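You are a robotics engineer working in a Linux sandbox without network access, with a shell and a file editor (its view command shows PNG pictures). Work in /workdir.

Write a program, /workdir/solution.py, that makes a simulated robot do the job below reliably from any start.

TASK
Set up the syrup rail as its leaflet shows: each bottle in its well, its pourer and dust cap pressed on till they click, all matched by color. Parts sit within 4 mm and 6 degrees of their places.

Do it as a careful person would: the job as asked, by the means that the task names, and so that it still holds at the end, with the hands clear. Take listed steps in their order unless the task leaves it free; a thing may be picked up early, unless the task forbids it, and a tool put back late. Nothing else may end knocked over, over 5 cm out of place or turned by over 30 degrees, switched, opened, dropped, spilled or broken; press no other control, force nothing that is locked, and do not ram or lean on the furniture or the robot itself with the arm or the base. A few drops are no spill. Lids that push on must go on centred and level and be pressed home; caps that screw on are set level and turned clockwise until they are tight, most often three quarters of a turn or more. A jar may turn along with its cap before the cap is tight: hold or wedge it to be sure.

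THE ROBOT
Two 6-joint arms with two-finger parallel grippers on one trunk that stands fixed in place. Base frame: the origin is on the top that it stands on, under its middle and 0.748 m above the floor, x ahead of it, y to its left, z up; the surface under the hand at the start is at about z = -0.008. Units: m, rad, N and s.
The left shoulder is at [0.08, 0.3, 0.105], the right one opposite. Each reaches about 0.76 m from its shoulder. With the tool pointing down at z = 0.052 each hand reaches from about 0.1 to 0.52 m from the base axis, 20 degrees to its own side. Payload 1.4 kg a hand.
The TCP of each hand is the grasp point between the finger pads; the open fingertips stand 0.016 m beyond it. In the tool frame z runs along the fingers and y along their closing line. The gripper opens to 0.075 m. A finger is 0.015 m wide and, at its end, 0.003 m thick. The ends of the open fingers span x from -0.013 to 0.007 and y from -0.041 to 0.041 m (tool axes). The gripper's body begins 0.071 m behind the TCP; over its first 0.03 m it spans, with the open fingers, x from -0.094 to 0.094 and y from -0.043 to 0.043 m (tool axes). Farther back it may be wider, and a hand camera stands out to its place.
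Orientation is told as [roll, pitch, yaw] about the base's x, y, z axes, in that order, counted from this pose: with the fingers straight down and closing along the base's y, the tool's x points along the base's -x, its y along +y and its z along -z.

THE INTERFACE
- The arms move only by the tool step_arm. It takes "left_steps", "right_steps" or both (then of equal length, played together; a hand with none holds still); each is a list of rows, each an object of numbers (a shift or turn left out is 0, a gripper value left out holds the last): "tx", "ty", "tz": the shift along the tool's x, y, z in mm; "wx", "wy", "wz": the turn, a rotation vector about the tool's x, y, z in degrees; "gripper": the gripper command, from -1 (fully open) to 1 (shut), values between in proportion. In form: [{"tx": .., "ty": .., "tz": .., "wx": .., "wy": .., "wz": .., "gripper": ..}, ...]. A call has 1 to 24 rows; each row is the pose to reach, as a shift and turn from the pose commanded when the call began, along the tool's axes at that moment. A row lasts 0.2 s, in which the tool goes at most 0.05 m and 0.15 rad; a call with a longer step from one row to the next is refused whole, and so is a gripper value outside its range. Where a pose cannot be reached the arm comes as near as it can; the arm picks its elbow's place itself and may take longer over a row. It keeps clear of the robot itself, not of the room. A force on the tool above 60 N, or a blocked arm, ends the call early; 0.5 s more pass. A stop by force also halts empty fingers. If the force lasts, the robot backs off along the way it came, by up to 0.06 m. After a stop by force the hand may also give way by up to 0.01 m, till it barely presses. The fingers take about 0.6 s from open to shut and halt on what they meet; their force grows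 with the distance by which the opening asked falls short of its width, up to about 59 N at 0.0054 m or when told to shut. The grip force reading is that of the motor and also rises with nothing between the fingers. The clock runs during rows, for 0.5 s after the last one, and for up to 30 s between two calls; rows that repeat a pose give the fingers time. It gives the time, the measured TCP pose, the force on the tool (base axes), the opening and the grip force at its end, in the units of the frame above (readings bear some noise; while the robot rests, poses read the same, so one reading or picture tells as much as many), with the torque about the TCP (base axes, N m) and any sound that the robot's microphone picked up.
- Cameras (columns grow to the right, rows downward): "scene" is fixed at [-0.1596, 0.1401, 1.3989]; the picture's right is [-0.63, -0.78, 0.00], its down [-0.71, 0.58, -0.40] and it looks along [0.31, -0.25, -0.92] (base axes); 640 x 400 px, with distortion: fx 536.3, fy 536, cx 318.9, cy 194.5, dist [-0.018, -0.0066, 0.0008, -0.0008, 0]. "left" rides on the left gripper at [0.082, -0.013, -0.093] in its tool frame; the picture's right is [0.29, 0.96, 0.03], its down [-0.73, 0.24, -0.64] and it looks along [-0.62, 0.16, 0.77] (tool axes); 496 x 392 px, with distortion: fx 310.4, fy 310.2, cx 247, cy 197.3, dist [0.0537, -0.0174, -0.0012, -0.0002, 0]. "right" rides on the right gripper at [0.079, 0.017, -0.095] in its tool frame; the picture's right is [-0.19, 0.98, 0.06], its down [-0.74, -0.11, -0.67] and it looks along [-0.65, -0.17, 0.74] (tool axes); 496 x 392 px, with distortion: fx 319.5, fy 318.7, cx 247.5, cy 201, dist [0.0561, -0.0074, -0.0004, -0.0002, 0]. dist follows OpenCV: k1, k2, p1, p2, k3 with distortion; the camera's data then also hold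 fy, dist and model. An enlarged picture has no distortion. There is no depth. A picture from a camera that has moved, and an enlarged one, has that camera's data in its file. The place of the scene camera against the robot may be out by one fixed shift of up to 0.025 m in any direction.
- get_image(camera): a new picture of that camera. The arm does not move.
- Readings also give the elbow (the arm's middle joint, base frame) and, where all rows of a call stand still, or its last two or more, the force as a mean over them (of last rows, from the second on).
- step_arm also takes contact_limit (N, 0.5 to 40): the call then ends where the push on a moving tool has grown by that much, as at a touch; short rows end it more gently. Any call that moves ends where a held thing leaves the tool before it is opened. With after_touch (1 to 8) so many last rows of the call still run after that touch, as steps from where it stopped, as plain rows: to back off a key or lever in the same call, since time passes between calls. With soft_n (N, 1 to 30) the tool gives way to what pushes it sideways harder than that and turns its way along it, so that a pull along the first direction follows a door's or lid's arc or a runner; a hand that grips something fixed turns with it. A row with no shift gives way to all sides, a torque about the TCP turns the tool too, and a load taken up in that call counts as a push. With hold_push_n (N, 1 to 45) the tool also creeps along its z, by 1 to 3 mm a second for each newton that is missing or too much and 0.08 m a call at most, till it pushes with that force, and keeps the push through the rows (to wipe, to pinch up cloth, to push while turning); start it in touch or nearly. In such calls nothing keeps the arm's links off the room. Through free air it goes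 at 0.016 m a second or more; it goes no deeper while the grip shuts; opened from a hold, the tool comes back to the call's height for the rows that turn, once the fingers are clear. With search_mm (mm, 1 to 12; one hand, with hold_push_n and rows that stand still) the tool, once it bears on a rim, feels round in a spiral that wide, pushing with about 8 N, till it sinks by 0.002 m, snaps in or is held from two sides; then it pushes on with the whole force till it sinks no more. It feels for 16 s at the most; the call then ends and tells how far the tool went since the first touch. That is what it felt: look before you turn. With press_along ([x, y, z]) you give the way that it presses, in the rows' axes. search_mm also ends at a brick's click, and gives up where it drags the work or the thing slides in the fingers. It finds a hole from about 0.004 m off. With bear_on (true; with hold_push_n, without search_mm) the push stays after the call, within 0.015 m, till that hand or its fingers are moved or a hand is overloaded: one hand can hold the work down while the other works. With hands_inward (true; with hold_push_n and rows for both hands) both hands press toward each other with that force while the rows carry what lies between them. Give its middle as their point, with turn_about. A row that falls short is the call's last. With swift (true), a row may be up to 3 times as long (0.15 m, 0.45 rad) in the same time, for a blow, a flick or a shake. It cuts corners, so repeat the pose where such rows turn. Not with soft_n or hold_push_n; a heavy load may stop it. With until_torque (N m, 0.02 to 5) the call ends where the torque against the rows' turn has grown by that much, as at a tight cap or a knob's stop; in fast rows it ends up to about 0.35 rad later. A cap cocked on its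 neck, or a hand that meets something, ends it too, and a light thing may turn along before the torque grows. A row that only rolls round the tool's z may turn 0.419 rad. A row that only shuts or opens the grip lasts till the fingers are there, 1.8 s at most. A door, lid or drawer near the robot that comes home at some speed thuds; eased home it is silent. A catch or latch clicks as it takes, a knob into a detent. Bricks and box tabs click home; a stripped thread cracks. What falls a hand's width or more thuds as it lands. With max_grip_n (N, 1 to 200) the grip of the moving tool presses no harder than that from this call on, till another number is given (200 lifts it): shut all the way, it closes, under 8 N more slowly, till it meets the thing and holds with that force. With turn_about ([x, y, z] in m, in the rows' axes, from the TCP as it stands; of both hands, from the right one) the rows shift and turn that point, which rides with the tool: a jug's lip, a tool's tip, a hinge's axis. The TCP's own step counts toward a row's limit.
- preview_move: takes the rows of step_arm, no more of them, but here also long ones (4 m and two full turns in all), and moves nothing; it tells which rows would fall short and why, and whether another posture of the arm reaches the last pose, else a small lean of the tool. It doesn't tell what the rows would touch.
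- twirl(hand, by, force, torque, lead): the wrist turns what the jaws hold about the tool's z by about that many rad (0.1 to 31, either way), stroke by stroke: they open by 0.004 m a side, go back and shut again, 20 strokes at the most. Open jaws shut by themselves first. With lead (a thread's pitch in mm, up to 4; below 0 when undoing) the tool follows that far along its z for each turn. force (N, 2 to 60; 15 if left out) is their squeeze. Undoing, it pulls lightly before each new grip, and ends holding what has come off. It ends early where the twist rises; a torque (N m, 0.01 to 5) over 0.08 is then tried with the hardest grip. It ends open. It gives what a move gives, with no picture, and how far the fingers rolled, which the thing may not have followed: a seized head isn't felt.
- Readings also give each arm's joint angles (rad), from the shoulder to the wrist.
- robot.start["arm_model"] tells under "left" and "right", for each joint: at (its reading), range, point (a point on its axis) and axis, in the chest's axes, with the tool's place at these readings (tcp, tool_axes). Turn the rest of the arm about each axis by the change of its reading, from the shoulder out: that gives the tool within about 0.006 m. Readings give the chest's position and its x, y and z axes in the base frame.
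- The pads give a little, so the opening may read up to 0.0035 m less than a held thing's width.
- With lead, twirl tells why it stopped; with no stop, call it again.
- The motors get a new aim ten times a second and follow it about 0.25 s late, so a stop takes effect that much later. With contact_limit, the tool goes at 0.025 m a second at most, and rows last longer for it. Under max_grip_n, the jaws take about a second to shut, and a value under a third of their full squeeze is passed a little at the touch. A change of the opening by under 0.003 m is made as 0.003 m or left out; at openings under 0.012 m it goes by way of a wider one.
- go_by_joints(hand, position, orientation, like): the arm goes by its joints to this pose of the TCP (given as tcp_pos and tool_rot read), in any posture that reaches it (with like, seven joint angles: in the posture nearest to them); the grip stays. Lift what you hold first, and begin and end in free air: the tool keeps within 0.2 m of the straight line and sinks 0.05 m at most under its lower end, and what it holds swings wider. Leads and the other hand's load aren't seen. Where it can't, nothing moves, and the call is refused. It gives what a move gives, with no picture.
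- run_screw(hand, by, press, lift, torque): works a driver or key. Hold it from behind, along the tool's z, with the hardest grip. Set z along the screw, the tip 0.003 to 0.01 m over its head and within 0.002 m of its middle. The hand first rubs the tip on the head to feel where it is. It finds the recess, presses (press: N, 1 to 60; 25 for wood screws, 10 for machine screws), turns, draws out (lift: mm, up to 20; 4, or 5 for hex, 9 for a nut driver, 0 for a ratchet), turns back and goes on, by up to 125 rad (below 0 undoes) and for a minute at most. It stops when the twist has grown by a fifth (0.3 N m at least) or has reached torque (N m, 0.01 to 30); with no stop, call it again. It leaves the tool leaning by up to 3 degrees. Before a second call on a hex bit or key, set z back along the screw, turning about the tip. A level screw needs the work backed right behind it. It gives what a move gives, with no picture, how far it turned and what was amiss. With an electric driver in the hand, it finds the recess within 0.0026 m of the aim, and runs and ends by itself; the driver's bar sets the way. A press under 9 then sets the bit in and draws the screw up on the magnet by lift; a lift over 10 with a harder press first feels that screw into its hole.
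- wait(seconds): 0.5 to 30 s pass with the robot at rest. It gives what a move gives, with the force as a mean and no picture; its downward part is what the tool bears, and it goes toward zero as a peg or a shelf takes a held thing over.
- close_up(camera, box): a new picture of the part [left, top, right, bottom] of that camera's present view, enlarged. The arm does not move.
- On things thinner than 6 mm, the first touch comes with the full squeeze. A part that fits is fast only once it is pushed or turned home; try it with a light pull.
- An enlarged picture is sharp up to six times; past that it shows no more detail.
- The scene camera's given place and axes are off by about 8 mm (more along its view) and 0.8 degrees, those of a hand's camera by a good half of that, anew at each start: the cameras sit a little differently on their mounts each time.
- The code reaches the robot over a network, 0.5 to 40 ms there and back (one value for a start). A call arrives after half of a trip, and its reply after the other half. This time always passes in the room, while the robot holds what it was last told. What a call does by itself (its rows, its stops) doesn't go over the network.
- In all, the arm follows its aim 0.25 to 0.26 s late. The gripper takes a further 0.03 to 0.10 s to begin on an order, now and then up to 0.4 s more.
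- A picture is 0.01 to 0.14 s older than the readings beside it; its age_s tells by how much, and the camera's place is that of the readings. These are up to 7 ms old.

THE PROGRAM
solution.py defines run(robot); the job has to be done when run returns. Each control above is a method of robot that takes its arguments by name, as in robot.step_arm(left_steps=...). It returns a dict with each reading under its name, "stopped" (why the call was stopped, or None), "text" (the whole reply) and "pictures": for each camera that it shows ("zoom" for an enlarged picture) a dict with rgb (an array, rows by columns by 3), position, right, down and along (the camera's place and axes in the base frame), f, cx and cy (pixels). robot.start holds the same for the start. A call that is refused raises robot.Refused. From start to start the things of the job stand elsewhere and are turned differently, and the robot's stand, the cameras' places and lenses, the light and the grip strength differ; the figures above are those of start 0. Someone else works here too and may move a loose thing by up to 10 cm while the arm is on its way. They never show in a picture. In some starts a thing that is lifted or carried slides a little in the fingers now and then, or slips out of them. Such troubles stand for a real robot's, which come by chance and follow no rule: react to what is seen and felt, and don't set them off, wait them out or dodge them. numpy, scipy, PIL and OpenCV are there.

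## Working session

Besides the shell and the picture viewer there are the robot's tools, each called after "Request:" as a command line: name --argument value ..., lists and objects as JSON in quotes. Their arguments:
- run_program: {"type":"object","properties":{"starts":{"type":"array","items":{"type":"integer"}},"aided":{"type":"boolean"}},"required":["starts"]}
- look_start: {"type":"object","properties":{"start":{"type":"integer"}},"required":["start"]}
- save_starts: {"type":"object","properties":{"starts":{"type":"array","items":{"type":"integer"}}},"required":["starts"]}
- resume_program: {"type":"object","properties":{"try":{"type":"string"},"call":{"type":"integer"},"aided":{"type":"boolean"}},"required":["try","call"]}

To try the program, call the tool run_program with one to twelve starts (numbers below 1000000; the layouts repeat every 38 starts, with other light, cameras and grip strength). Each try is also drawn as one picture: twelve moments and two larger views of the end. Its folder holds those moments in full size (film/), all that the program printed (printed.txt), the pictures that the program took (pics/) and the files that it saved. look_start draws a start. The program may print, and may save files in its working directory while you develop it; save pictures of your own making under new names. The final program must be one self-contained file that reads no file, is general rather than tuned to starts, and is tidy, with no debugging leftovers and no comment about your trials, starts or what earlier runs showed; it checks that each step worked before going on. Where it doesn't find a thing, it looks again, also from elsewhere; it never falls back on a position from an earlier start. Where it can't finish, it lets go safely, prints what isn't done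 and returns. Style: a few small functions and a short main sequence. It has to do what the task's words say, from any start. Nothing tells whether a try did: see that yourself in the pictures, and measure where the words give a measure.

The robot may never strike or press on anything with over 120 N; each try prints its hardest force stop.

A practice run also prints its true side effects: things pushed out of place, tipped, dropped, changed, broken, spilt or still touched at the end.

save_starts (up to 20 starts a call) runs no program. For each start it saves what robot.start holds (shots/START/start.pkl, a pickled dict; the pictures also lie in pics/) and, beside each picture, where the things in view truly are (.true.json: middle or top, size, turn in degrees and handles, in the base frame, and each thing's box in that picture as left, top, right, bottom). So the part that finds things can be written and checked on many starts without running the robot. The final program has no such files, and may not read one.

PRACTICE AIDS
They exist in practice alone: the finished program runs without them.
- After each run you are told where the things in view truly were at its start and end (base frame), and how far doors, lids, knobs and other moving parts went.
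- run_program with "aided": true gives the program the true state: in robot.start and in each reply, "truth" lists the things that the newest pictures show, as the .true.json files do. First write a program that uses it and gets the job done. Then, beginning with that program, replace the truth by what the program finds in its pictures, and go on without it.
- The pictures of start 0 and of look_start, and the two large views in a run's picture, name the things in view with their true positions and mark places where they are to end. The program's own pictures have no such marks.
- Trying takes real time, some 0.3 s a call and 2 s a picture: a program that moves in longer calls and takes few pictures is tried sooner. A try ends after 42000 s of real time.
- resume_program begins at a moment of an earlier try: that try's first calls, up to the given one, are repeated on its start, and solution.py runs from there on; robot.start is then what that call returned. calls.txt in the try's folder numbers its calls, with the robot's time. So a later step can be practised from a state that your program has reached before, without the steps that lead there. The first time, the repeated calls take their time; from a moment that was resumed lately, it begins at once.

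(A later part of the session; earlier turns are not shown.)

Request:
run_program --starts '[3,6,7,12,16,19,23,27,9,17]' --aided true

```text
start 3: the program ran to its end; ended at 308 s after 292 calls; force stops 0; side effects: none; picture: runs/009_start3/film.png
truly, at the start (base frame, m): syrup rail middle [0.363, -0.033, 0.019], turned -79.0 degrees; mint bottle middle [0.378, 0.187, 0.069], turned 130.0 degrees; grenadine bottle middle [0.378, 0.422, 0.019], turned -13.0 degrees; honey bottle middle [0.285, 0.204, 0.069], turned -95.0 degrees; curacao bottle middle [0.465, 0.231, 0.061], turned -19.0 degrees; green pourer middle [0.38, -0.391, 0.038], turned 159.0 degrees; green dust cap middle [0.299, -0.329, 0.012], turned 135.0 degrees; red pourer middle [0.39, -0.257, 0.018], turned -70.0 degrees; red dust cap middle [0.242, -0.483, 0.008], turned -126.0 degrees; yellow pourer middle [0.364, -0.484, 0.011], turned 179.0 degrees; yellow dust cap middle [0.246, -0.221, 0.005], turned 90.0 degrees; blue pourer middle [0.405, -0.321, 0.018], turned 40.0 degrees; blue dust cap middle [0.262, -0.443, 0.012], turned 160.0 degrees; syrup bottle board middle [0.34, 0.242, 0.005], turned -100.0 degrees; pourer board middle [0.329, -0.373, 0.011], turned -79.0 degrees; syrup rail leaflet middle [0.58, -0.137, 0.127], turned -88.0 degrees
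truly, at the end (base frame, m): syrup rail middle [0.363, -0.033, 0.019], turned -79.0 degrees; mint bottle middle [0.378, 0.187, 0.069], turned 130.0 degrees; grenadine bottle middle [0.378, 0.422, 0.019], turned -13.0 degrees; honey bottle middle [0.285, 0.204, 0.069], turned -95.0 degrees; green pourer middle [0.38, -0.391, 0.038], turned 159.0 degrees; green dust cap middle [0.299, -0.329, 0.012], turned 135.0 degrees; red pourer middle [0.39, -0.257, 0.018], turned -70.0 degrees; red dust cap middle [0.242, -0.483, 0.008], turned -126.0 degrees; yellow pourer middle [0.364, -0.484, 0.011], turned 179.0 degrees; yellow dust cap middle [0.246, -0.221, 0.005], turned 90.0 degrees; blue pourer middle [0.405, -0.321, 0.018], turned 40.0 degrees; blue dust cap middle [0.262, -0.443, 0.012], turned 160.0 degrees; pourer board middle [0.329, -0.373, 0.011], turned -79.0 degrees; syrup bottle board middle [0.34, 0.242, 0.005], turned -100.0 degrees; folded green t-shirt middle [0.141, -0.707, 0.026]; folded green t-shirt middle [0.145, -0.699, 0.007]

start 6: the program ran to its end; ended at 298 s after 292 calls; force stops 0; side effects: none; picture: runs/009_start6/film.png
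truly, at the start (base frame, m): syrup rail middle [0.335, 0.078, 0.017], turned 178.0 degrees; mint bottle middle [0.293, 0.202, 0.073], turned -164.0 degrees; grenadine bottle middle [0.234, 0.45, 0.016], turned -165.0 degrees; honey bottle middle [0.399, 0.213, 0.073], turned 145.0 degrees; curacao bottle middle [0.434, 0.349, 0.073], turned 156.0 degrees; green pourer middle [0.491, -0.363, 0.016], turned -36.0 degrees; green dust cap middle [0.31, -0.338, 0.009], turned -167.0 degrees; red pourer middle [0.374, -0.251, 0.016], turned 41.0 degrees; yellow pourer middle [0.502, -0.427, 0.016], turned -7.0 degrees; yellow dust cap middle [0.252, -0.297, 0.006], turned 179.0 degrees; blue pourer middle [0.481, -0.305, 0.019], turned -104.0 degrees; blue dust cap middle [0.258, -0.371, 0.0], turned -174.0 degrees; syrup bottle board middle [0.34, 0.26, 0.001], turned -84.0 degrees; pourer board middle [0.382, -0.352, 0.008], turned -77.0 degrees; syrup rail leaflet middle [0.608, -0.006, 0.116], turned -85.0 degrees; green t-shirt middle [0.591, -0.674, 0.034], its own corners (two of the hem, then the upper outer ends) [[0.452, -0.643, -0.006], [0.59, -0.656, -0.006], [0.513, -0.758, -0.005], [0.515, -0.602, -0.006]], the middle of its top edge [0.731, -0.67, 0.002], 13% lying open
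truly, at the end (base frame, m): syrup rail middle [0.335, 0.078, 0.017], turned 178.0 degrees; mint bottle middle [0.293, 0.202, 0.073], turned -164.0 degrees; grenadine bottle middle [0.234, 0.45, 0.016], turned -165.0 degrees; honey bottle middle [0.399, 0.213, 0.073], turned 145.0 degrees; curacao bottle middle [0.434, 0.349, 0.073], turned 156.0 degrees; green pourer middle [0.491, -0.363, 0.016], turned -36.0 degrees; green dust cap middle [0.31, -0.338, 0.009], turned -167.0 degrees; red pourer middle [0.374, -0.251, 0.016], turned 41.0 degrees; red dust cap middle [0.28, -0.435, 0.005], turned -137.0 degrees; yellow pourer middle [0.502, -0.427, 0.016], turned -7.0 degrees; yellow dust cap middle [0.252, -0.297, 0.006], turned 179.0 degrees; blue pourer middle [0.481, -0.305, 0.019], turned -104.0 degrees; blue dust cap middle [0.258, -0.371, 0.0], turned -174.0 degrees; pourer board middle [0.382, -0.352, 0.008], turned -77.0 degrees; syrup bottle board middle [0.34, 0.26, 0.001], turned -84.0 degrees; folded green t-shirt middle [0.189, -0.678, 0.021]

start 7: the program ran to its end; ended at 308 s after 292 calls; force stops 0; side effects: none; picture: runs/009_start7/film.png
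truly, at the start (base frame, m): syrup rail middle [0.302, -0.06, 0.018], turned 20.0 degrees; mint bottle middle [0.448, 0.122, 0.071], turned -93.0 degrees; grenadine bottle middle [0.348, 0.294, 0.071], turned -166.0 degrees; honey bottle middle [0.199, 0.129, 0.018], turned -90.0 degrees; curacao bottle middle [0.606, 0.171, 0.019], turned 79.0 degrees; green pourer middle [0.303, -0.475, 0.037], turned 6.0 degrees; green dust cap middle [0.175, -0.395, 0.003], turned 166.0 degrees; red pourer middle [0.505, -0.471, 0.01], turned -44.0 degrees; red dust cap middle [0.162, -0.441, 0.003], turned 146.0 degrees; yellow pourer middle [0.236, -0.53, 0.018], turned 107.0 degrees; yellow dust cap middle [0.215, -0.273, 0.003], turned 134.0 degrees; blue pourer middle [0.35, -0.411, 0.038], turned -169.0 degrees; blue dust cap middle [0.211, -0.411, 0.02], turned 141.0 degrees; syrup bottle board middle [0.409, 0.181, 0.003], turned -102.0 degrees; pourer board middle [0.292, -0.419, 0.009], turned -112.0 degrees; folded green t-shirt middle [0.021, -0.7, 0.024]
truly, at the end (base frame, m): syrup rail middle [0.302, -0.06, 0.018], turned 20.0 degrees; mint bottle middle [0.448, 0.122, 0.071], turned -93.0 degrees; grenadine bottle middle [0.348, 0.294, 0.071], turned -166.0 degrees; honey bottle middle [0.199, 0.129, 0.018], turned -90.0 degrees; curacao bottle middle [0.606, 0.171, 0.019], turned 79.0 degrees; green pourer middle [0.303, -0.475, 0.037], turned 6.0 degrees; green dust cap middle [0.175, -0.395, 0.003], turned 166.0 degrees; red pourer middle [0.505, -0.471, 0.01], turned -44.0 degrees; red dust cap middle [0.162, -0.441, 0.003], turned 146.0 degrees; yellow pourer middle [0.236, -0.53, 0.018], turned 107.0 degrees; yellow dust cap middle [0.215, -0.273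, 0.003], turned 134.0 degrees; blue pourer middle [0.35, -0.411, 0.038], turned -169.0 degrees; blue dust cap middle [0.211, -0.411, 0.02], turned 141.0 degrees; pourer board middle [0.292, -0.419, 0.009], turned -112.0 degrees; syrup bottle board middle [0.409, 0.181, 0.003], turned -102.0 degrees; folded green t-shirt middle [0.021, -0.7, 0.024]

start 12: the program ran to its end; ended at 303 s after 292 calls; force stops 0; side effects: none; picture: runs/009_start12/film.png
truly, at the start (base frame, m): syrup rail middle [0.268, -0.145, 0.021], turned -53.0 degrees; mint bottle middle [0.337, 0.144, 0.075], turned -30.0 degrees; grenadine bottle middle [0.425, 0.03, 0.075], turned 13.0 degrees; honey bottle middle [0.18, 0.073, 0.022], turned 81.0 degrees; curacao bottle middle [0.564, 0.251, 0.02], turned -11.0 degrees; green pourer middle [0.224, -0.518, 0.021], turned 179.0 degrees; green dust cap middle [0.121, -0.444, 0.009], turned -143.0 degrees; red pourer middle [0.261, -0.405, 0.041], turned -141.0 degrees; red dust cap middle [0.138, -0.534, 0.013], turned 71.0 degrees; yellow pourer middle [0.254, -0.593, 0.02], turned 26.0 degrees; yellow dust cap middle [0.114, -0.421, 0.005], turned 62.0 degrees; blue pourer middle [0.372, -0.443, 0.012], turned 40.0 degrees; blue dust cap middle [0.184, -0.498, 0.022], turned -132.0 degrees; syrup rail leaflet middle [0.558, -0.163, 0.123], turned -97.0 degrees; syrup bottle board middle [0.381, 0.087, 0.006], turned -97.0 degrees; pourer board middle [0.234, -0.489, 0.012], turned -90.0 degrees
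truly, at the end (base frame, m): syrup rail middle [0.268, -0.145, 0.021], turned -53.0 degrees; mint bottle middle [0.337, 0.144, 0.075], turned -30.0 degrees; grenadine bottle middle [0.425, 0.03, 0.075], turned 13.0 degrees; honey bottle middle [0.18, 0.073, 0.022], turned 81.0 degrees; curacao bottle middle [0.564, 0.251, 0.02], turned -11.0 degrees; green pourer middle [0.224, -0.518, 0.021], turned 179.0 degrees; green dust cap middle [0.121, -0.444, 0.009], turned -143.0 degrees; red dust cap middle [0.138, -0.534, 0.013], turned 71.0 degrees; yellow pourer middle [0.254, -0.593, 0.02], turned 26.0 degrees; yellow dust cap middle [0.114, -0.421, 0.005], turned 62.0 degrees; blue dust cap middle [0.184, -0.498, 0.022], turned -132.0 degrees; pourer board middle [0.234, -0.489, 0.012], turned -90.0 degrees; syrup rail leaflet middle [0.558, -0.163, 0.123], turned -97.0 degrees; syrup bottle board middle [0.381, 0.087, 0.006], turned -97.0 degrees

start 16: the program ran to its end; ended at 307 s after 288 calls; force stops 0; side effects: none; picture: runs/009_start16/film.png
truly, at the start (base frame, m): syrup rail middle [0.28, -0.149, 0.018], turned -89.0 degrees; mint bottle middle [0.439, 0.022, 0.042], turned -90.0 degrees; grenadine bottle middle [0.119, 0.099, 0.018], turned 93.0 degrees; honey bottle middle [0.236, 0.072, 0.071], turned -100.0 degrees; curacao bottle middle [0.395, 0.305, 0.018], turned -3.0 degrees; green pourer middle [0.324, -0.49, 0.037], turned -158.0 degrees; green dust cap middle [0.289, -0.405, 0.011], turned -121.0 degrees; red pourer middle [0.378, -0.344, 0.017], turned -170.0 degrees; red dust cap middle [0.178, -0.575, 0.003], turned -24.0 degrees; yellow pourer middle [0.372, -0.549, 0.018], turned 164.0 degrees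; yellow dust cap middle [0.232, -0.371, 0.011], turned 48.0 degrees; blue pourer middle [0.389, -0.429, 0.017], turned 32.0 degrees; blue dust cap middle [0.176, -0.513, 0.003], turned 17.0 degrees; syrup rail leaflet middle [0.557, -0.162, 0.128], turned -94.0 degrees; pourer board middle [0.302, -0.452, 0.01], turned -96.0 degrees; syrup bottle board middle [0.289, 0.118, 0.004], turned -94.0 degrees
truly, at the end (base frame, m): syrup rail middle [0.28, -0.149, 0.018], turned -89.0 degrees; grenadine bottle middle [0.119, 0.099, 0.018], turned 93.0 degrees; honey bottle middle [0.236, 0.072, 0.071], turned -100.0 degrees; curacao bottle middle [0.395, 0.305, 0.018], turned -3.0 degrees; green pourer middle [0.324, -0.49, 0.037], turned -158.0 degrees; green dust cap middle [0.289, -0.405, 0.011], turned -121.0 degrees; red pourer middle [0.378, -0.344, 0.017], turned -170.0 degrees; red dust cap middle [0.178, -0.575, 0.003], turned -24.0 degrees; yellow pourer middle [0.372, -0.549, 0.018], turned 164.0 degrees; yellow dust cap middle [0.232, -0.371, 0.011], turned 48.0 degrees; blue pourer middle [0.389, -0.429, 0.017], turned 32.0 degrees; blue dust cap middle [0.176, -0.513, 0.003], turned 17.0 degrees; pourer board middle [0.302, -0.452, 0.01], turned -96.0 degrees; syrup bottle board middle [0.289, 0.118, 0.004], turned -94.0 degrees; syrup rail leaflet middle [0.557, -0.162, 0.128], turned -94.0 degrees

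start 19: the program ran to its end; ended at 315 s after 292 calls; force stops 0; side effects: none; picture: runs/009_start19/film.png
truly, at the start (base frame, m): syrup rail middle [0.319, 0.16, 0.016], turned -80.0 degrees; mint bottle middle [0.208, 0.376, 0.069], turned -104.0 degrees; grenadine bottle middle [0.152, 0.618, 0.017], turned -163.0 degrees; honey bottle middle [0.334, 0.477, 0.069], turned -20.0 degrees; curacao bottle middle [0.306, 0.399, 0.069], turned -179.0 degrees; green pourer middle [0.442, -0.184, 0.015], turned -147.0 degrees; green dust cap middle [0.223, -0.183, 0.0], turned 38.0 degrees; red pourer middle [0.421, -0.07, 0.015], turned -134.0 degrees; red dust cap middle [0.245, -0.242, 0.004], turned 180.0 degrees; yellow pourer middle [0.343, -0.347, 0.01], turned 38.0 degrees; yellow dust cap middle [0.329, -0.118, 0.008], turned -164.0 degrees; blue pourer middle [0.388, -0.114, 0.035], turned 100.0 degrees; blue dust cap middle [0.28, -0.176, 0.008], turned 166.0 degrees; pourer board middle [0.353, -0.165, 0.007], turned -88.0 degrees; syrup rail leaflet middle [0.544, 0.167, 0.118], turned -75.0 degrees; syrup bottle board middle [0.245, 0.437, 0.001], turned -77.0 degrees
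truly, at the end (base frame, m): syrup rail middle [0.319, 0.16, 0.016], turned -80.0 degrees; mint bottle middle [0.208, 0.376, 0.069], turned -104.0 degrees; grenadine bottle middle [0.152, 0.618, 0.017], turned -163.0 degrees; curacao bottle middle [0.306, 0.399, 0.069], turned -179.0 degrees; green pourer middle [0.442, -0.184, 0.015], turned -147.0 degrees; green dust cap middle [0.223, -0.183, 0.0], turned 38.0 degrees; red pourer middle [0.421, -0.07, 0.015], turned -134.0 degrees; red dust cap middle [0.245, -0.242, 0.004], turned 180.0 degrees; yellow pourer middle [0.343, -0.347, 0.01], turned 38.0 degrees; yellow dust cap middle [0.329, -0.118, 0.008], turned -164.0 degrees; blue pourer middle [0.388, -0.114, 0.035], turned 100.0 degrees; blue dust cap middle [0.28, -0.176, 0.008], turned 166.0 degrees; syrup bottle board middle [0.245, 0.437, 0.001], turned -77.0 degrees; folded green t-shirt middle [0.232, -0.568, 0.021]; folded green t-shirt middle [0.234, -0.56, 0.002]; pourer board middle [0.353, -0.165, 0.007], turned -88.0 degrees

start 23: the program ran to its end; ended at 309 s after 282 calls; force stops 0; side effects: none; picture: runs/009_start23/film.png
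truly, at the start (base frame, m): syrup rail middle [0.353, 0.103, 0.02], turned -82.0 degrees; mint bottle middle [0.52, 0.404, 0.019], turned -85.0 degrees; grenadine bottle middle [0.095, 0.447, 0.019], turned 96.0 degrees; honey bottle middle [0.214, 0.373, 0.077], turned -96.0 degrees; curacao bottle middle [0.326, 0.489, 0.077], turned -109.0 degrees; green pourer middle [0.479, -0.207, 0.019], turned -95.0 degrees; green dust cap middle [0.352, -0.151, 0.012], turned -138.0 degrees; red pourer middle [0.477, -0.059, 0.019], turned 111.0 degrees; red dust cap middle [0.387, -0.28, 0.012], turned 167.0 degrees; yellow pourer middle [0.511, -0.272, 0.019], turned -139.0 degrees; yellow dust cap middle [0.307, -0.106, 0.012], turned 145.0 degrees; blue pourer middle [0.448, -0.164, 0.041], turned 14.0 degrees; blue dust cap middle [0.315, -0.247, 0.012], turned -107.0 degrees; pourer board middle [0.401, -0.206, 0.011], turned -78.0 degrees; syrup bottle board middle [0.313, 0.386, 0.004], turned -87.0 degrees; syrup rail leaflet middle [0.611, 0.134, 0.119], turned -82.0 degrees
truly, at the end (base frame, m): syrup rail middle [0.353, 0.103, 0.02], turned -82.0 degrees; mint bottle middle [0.52, 0.404, 0.019], turned -85.0 degrees; grenadine bottle middle [0.095, 0.447, 0.019], turned 96.0 degrees; honey bottle middle [0.214, 0.373, 0.077], turned -96.0 degrees; curacao bottle middle [0.326, 0.489, 0.077], turned -109.0 degrees; green pourer middle [0.479, -0.207, 0.019], turned -95.0 degrees; green dust cap middle [0.352, -0.151, 0.012], turned -138.0 degrees; red pourer middle [0.477, -0.059, 0.019], turned 111.0 degrees; red dust cap middle [0.387, -0.28, 0.012], turned 167.0 degrees; yellow pourer middle [0.511, -0.272, 0.019], turned -139.0 degrees; yellow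 dust cap middle [0.307, -0.106, 0.012], turned 145.0 degrees; blue pourer middle [0.448, -0.164, 0.041], turned 14.0 degrees; blue dust cap middle [0.315, -0.247, 0.012], turned -107.0 degrees; syrup bottle board middle [0.313, 0.386, 0.004], turned -87.0 degrees; folded green t-shirt middle [0.236, -0.578, 0.024]; folded green t-shirt middle [0.236, -0.57, 0.005]

start 27: the program ran to its end; ended at 303 s after 292 calls; force stops 0; side effects: none; picture: runs/009_start27/film.png
truly, at the start (base frame, m): syrup rail middle [0.309, -0.092, 0.013], turned 105.0 degrees; mint bottle middle [0.447, 0.108, 0.065], turned 57.0 degrees; grenadine bottle middle [0.353, 0.284, 0.065], turned -112.0 degrees; honey bottle middle [0.319, 0.183, 0.065], turned 70.0 degrees; curacao bottle middle [0.49, 0.341, 0.012], turned 154.0 degrees; green pourer middle [0.371, -0.481, 0.012], turned 146.0 degrees; green dust cap middle [0.185, -0.37, -0.002], turned 162.0 degrees; red pourer middle [0.344, -0.275, 0.007], turned 68.0 degrees; red dust cap middle [0.216, -0.482, 0.006], turned 81.0 degrees; yellow pourer middle [0.314, -0.527, 0.012], turned -116.0 degrees; yellow dust cap middle [0.205, -0.26, -0.002], turned -37.0 degrees; blue pourer middle [0.311, -0.381, 0.012], turned -8.0 degrees; blue dust cap middle [0.17, -0.4, -0.002], turned 154.0 degrees; syrup bottle board middle [0.415, 0.169, -0.001], turned -107.0 degrees; pourer board middle [0.302, -0.408, 0.005], turned -98.0 degrees; folded green t-shirt middle [0.015, -0.654, 0.019]
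truly, at the end (base frame, m): syrup rail middle [0.309, -0.092, 0.013], turned 105.0 degrees; mint bottle middle [0.447, 0.108, 0.065], turned 57.0 degrees; grenadine bottle middle [0.353, 0.284, 0.065], turned -112.0 degrees; honey bottle middle [0.319, 0.183, 0.065], turned 70.0 degrees; curacao bottle middle [0.49, 0.341, 0.012], turned 154.0 degrees; green pourer middle [0.371, -0.481, 0.012], turned 146.0 degrees; green dust cap middle [0.185, -0.37, -0.002], turned 162.0 degrees; red pourer middle [0.344, -0.275, 0.007], turned 68.0 degrees; yellow pourer middle [0.314, -0.527, 0.012], turned -116.0 degrees; yellow dust cap middle [0.205, -0.26, -0.002], turned -37.0 degrees; blue pourer middle [0.311, -0.381, 0.012], turned -8.0 degrees; blue dust cap middle [0.17, -0.4, -0.002], turned 154.0 degrees; pourer board middle [0.302, -0.408, 0.005], turned -98.0 degrees; syrup bottle board middle [0.415, 0.169, -0.001], turned -107.0 degrees; syrup rail leaflet middle [0.583, -0.191, 0.119], turned -99.0 degrees; folded green t-shirt middle [0.015, -0.654, 0.019]

start 9: the program ran to its end; ended at 305 s after 292 calls; force stops 0; side effects: none; picture: runs/009_start9/film.png
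truly, at the start (base frame, m): syrup rail middle [0.294, -0.199, 0.021], turned 14.0 degrees; mint bottle middle [0.458, -0.066, 0.067], turned -92.0 degrees; grenadine bottle middle [0.365, 0.249, 0.021], turned 176.0 degrees; honey bottle middle [0.354, 0.008, 0.076], turned -72.0 degrees; curacao bottle middle [0.584, 0.128, 0.021], turned -83.0 degrees; green pourer middle [0.216, -0.625, 0.02], turned -57.0 degrees; green dust cap middle [0.148, -0.464, 0.014], turned 121.0 degrees; red pourer middle [0.361, -0.441, 0.013], turned -59.0 degrees; red dust cap middle [0.119, -0.612, 0.014], turned -46.0 degrees; yellow pourer middle [0.236, -0.682, 0.02], turned 67.0 degrees; yellow dust cap middle [0.221, -0.4, 0.006], turned 77.0 degrees; blue pourer middle [0.353, -0.538, 0.013], turned -55.0 degrees; blue dust cap middle [0.129, -0.581, 0.014], turned 110.0 degrees; syrup rail leaflet middle [0.553, -0.297, 0.129], turned -103.0 degrees; syrup bottle board middle [0.401, 0.063, 0.006], turned -85.0 degrees; pourer board middle [0.219, -0.547, 0.013], turned -113.0 degrees
truly, at the end (base frame, m): syrup rail middle [0.294, -0.199, 0.021], turned 14.0 degrees; mint bottle middle [0.458, -0.066, 0.067], turned -92.0 degrees; grenadine bottle middle [0.365, 0.249, 0.021], turned 176.0 degrees; honey bottle middle [0.354, 0.008, 0.076], turned -72.0 degrees; curacao bottle middle [0.584, 0.128, 0.021], turned -83.0 degrees; green pourer middle [0.216, -0.625, 0.02], turned -57.0 degrees; green dust cap middle [0.148, -0.464, 0.014], turned 121.0 degrees; red pourer middle [0.361, -0.441, 0.013], turned -59.0 degrees; red dust cap middle [0.119, -0.612, 0.014], turned -46.0 degrees; yellow pourer middle [0.236, -0.682, 0.02], turned 67.0 degrees; yellow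 dust cap middle [0.221, -0.4, 0.006], turned 77.0 degrees; blue pourer middle [0.353, -0.538, 0.013], turned -55.0 degrees; blue dust cap middle [0.129, -0.581, 0.014], turned 110.0 degrees; pourer board middle [0.219, -0.547, 0.013], turned -113.0 degrees; syrup rail leaflet middle [0.553, -0.297, 0.129], turned -103.0 degrees

start 17: the program ran to its end; ended at 303 s after 292 calls; force stops 0; side effects: none; picture: runs/009_start17/film.png
truly, at the start (base frame, m): syrup rail middle [0.331, -0.167, 0.019], turned -91.0 degrees; mint bottle middle [0.438, -0.092, 0.018], turned -177.0 degrees; grenadine bottle middle [0.179, 0.168, 0.018], turned -82.0 degrees; honey bottle middle [0.307, 0.042, 0.068], turned -84.0 degrees; curacao bottle middle [0.533, 0.155, 0.02], turned -89.0 degrees; green pourer middle [0.407, -0.575, 0.011], turned 122.0 degrees; green dust cap middle [0.218, -0.603, 0.012], turned -3.0 degrees; red pourer middle [0.392, -0.402, 0.011], turned -43.0 degrees; red dust cap middle [0.208, -0.45, 0.012], turned 29.0 degrees; yellow pourer middle [0.4, -0.652, 0.011], turned 173.0 degrees; yellow dust cap middle [0.215, -0.402, 0.012], turned 24.0 degrees; blue pourer middle [0.452, -0.465, 0.014], turned 168.0 degrees; blue dust cap middle [0.224, -0.558, 0.012], turned 53.0 degrees; pourer board middle [0.287, -0.509, 0.011], turned -90.0 degrees; syrup bottle board middle [0.353, 0.089, 0.005], turned -90.0 degrees; folded green t-shirt middle [0.088, -0.837, 0.007]
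truly, at the end (base frame, m): syrup rail middle [0.331, -0.167, 0.019], turned -91.0 degrees; mint bottle middle [0.438, -0.092, 0.018], turned -177.0 degrees; grenadine bottle middle [0.179, 0.168, 0.018], turned -82.0 degrees; honey bottle middle [0.307, 0.042, 0.068], turned -84.0 degrees; curacao bottle middle [0.533, 0.155, 0.02], turned -89.0 degrees; green pourer middle [0.407, -0.575, 0.011], turned 122.0 degrees; green dust cap middle [0.218, -0.603, 0.012], turned -3.0 degrees; red pourer middle [0.392, -0.402, 0.011], turned -43.0 degrees; red dust cap middle [0.208, -0.45, 0.012], turned 29.0 degrees; yellow pourer middle [0.4, -0.652, 0.011], turned 173.0 degrees; yellow dust cap middle [0.215, -0.402, 0.012], turned 24.0 degrees; blue pourer middle [0.452, -0.465, 0.014], turned 168.0 degrees; blue dust cap middle [0.224, -0.558, 0.012], turned 53.0 degrees; pourer board middle [0.287, -0.509, 0.011], turned -90.0 degrees; syrup rail leaflet middle [0.573, -0.288, 0.127], turned -95.0 degrees; syrup bottle board middle [0.353, 0.089, 0.005], turned -90.0 degrees
```

```bash
cd /workdir; ls -la . src tmp runs | head -120
```

```text
.:
total 68
drwxr-xr-x  8 agent agent  4096 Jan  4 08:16 .
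drwxr-xr-x 22 root  root   4096 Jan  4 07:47 ..
drwxr-xr-x  2 agent agent  4096 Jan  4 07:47 pics
drwxr-xr-x 22 agent agent  4096 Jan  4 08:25 runs
drwxr-xr-x 37 agent agent  4096 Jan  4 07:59 shots
-rw-r--r--  1 agent agent 29307 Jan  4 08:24 solution.py
drwxr-xr-x  2 agent agent  4096 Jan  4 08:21 src
drwxr-xr-x  3 agent agent  4096 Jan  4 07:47 start0
drwxr-xr-x  2 agent agent  4096 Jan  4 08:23 tmp

runs:
total 88
drwxr-xr-x 22 agent agent 4096 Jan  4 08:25 .
drwxr-xr-x  8 agent agent 4096 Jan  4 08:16 ..
drwxr-xr-x  3 agent agent 4096 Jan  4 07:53 002_start1
drwxr-xr-x  4 agent agent 4096 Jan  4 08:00 004_start5
drwxr-xr-x  4 agent agent 4096 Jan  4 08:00 004_start6
drwxr-xr-x  4 agent agent 4096 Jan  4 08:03 005_start5
drwxr-xr-x  4 agent agent 4096 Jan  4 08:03 005_start6
drwxr-xr-x  4 agent agent 4096 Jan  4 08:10 006_start2
drwxr-xr-x  4 agent agent 4096 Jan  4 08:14 007_start2
drwxr-xr-x  4 agent agent 4096 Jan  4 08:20 008_start16
drwxr-xr-x  4 agent agent 4096 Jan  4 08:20 008_start20
drwxr-xr-x  4 agent agent 4096 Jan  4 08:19 008_start6
drwxr-xr-x  4 agent agent 4096 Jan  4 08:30 009_start12
drwxr-xr-x  4 agent agent 4096 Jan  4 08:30 009_start16
drwxr-xr-x  4 agent agent 4096 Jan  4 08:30 009_start17
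drwxr-xr-x  4 agent agent 4096 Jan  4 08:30 009_start19
drwxr-xr-x  4 agent agent 4096 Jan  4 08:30 009_start23
drwxr-xr-x  4 agent agent 4096 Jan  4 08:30 009_start27
drwxr-xr-x  4 agent agent 4096 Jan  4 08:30 009_start3
drwxr-xr-x  4 agent agent 4096 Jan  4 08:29 009_start6
drwxr-xr-x  4 agent agent 4096 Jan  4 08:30 009_start7
drwxr-xr-x  4 agent agent 4096 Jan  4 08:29 009_start9

src:
total 56
drwxr-xr-x 2 agent agent  4096 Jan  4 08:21 .
drwxr-xr-x 8 agent agent  4096 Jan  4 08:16 ..
-rw-r--r-- 1 agent agent 13940 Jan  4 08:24 arm.py
-rw-r--r-- 1 agent agent  7532 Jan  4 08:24 calib.py
-rw-r--r-- 1 agent agent  1411 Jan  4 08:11 exp0.py
-rw-r--r-- 1 agent agent  3298 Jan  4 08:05 exp1.py
-rw-r--r-- 1 agent agent  2757 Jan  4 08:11 exp2.py
-rw-r--r-- 1 agent agent  4211 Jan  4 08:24 exp3.py
-rw-r--r-- 1 agent agent  3624 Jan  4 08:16 kin.py

tmp:
total 4072
drwxr-xr-x 2 agent agent    4096 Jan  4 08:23 .
drwxr-xr-x 8 agent agent    4096 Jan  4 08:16 ..
-rw-r--r-- 1 agent agent 1147904 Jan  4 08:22 a.png
-rw-r--r-- 1 agent agent 2949222 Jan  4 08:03 b.png
-rw-r--r-- 1 agent agent    1305 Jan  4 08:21 c1.py
-rw-r--r-- 1 agent agent    3589 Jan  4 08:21 c2.py
-rw-r--r-- 1 agent agent     787 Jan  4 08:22 c3.py
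-rw-r--r-- 1 agent agent     699 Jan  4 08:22 c4.py
-rw-r--r-- 1 agent agent    1276 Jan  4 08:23 c5.py
-rw-r--r-- 1 agent agent    1642 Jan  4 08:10 cal1.py
-rw-r--r-- 1 agent agent    1306 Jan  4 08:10 cal2.py
-rw-r--r-- 1 agent agent    2081 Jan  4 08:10 cal3.py
-rw-r--r-- 1 agent agent    1144 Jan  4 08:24 common.py
-rw-r--r-- 1 agent agent     390 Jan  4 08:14 kp.py
-rw-r--r-- 1 agent agent     833 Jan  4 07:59 mont.py
-rw-r--r-- 1 agent agent    1383 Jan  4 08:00 t2.py
-rw-r--r-- 1 agent agent     841 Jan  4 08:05 t3.py
-rw-r--r-- 1 agent agent     695 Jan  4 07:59 tr.py
```

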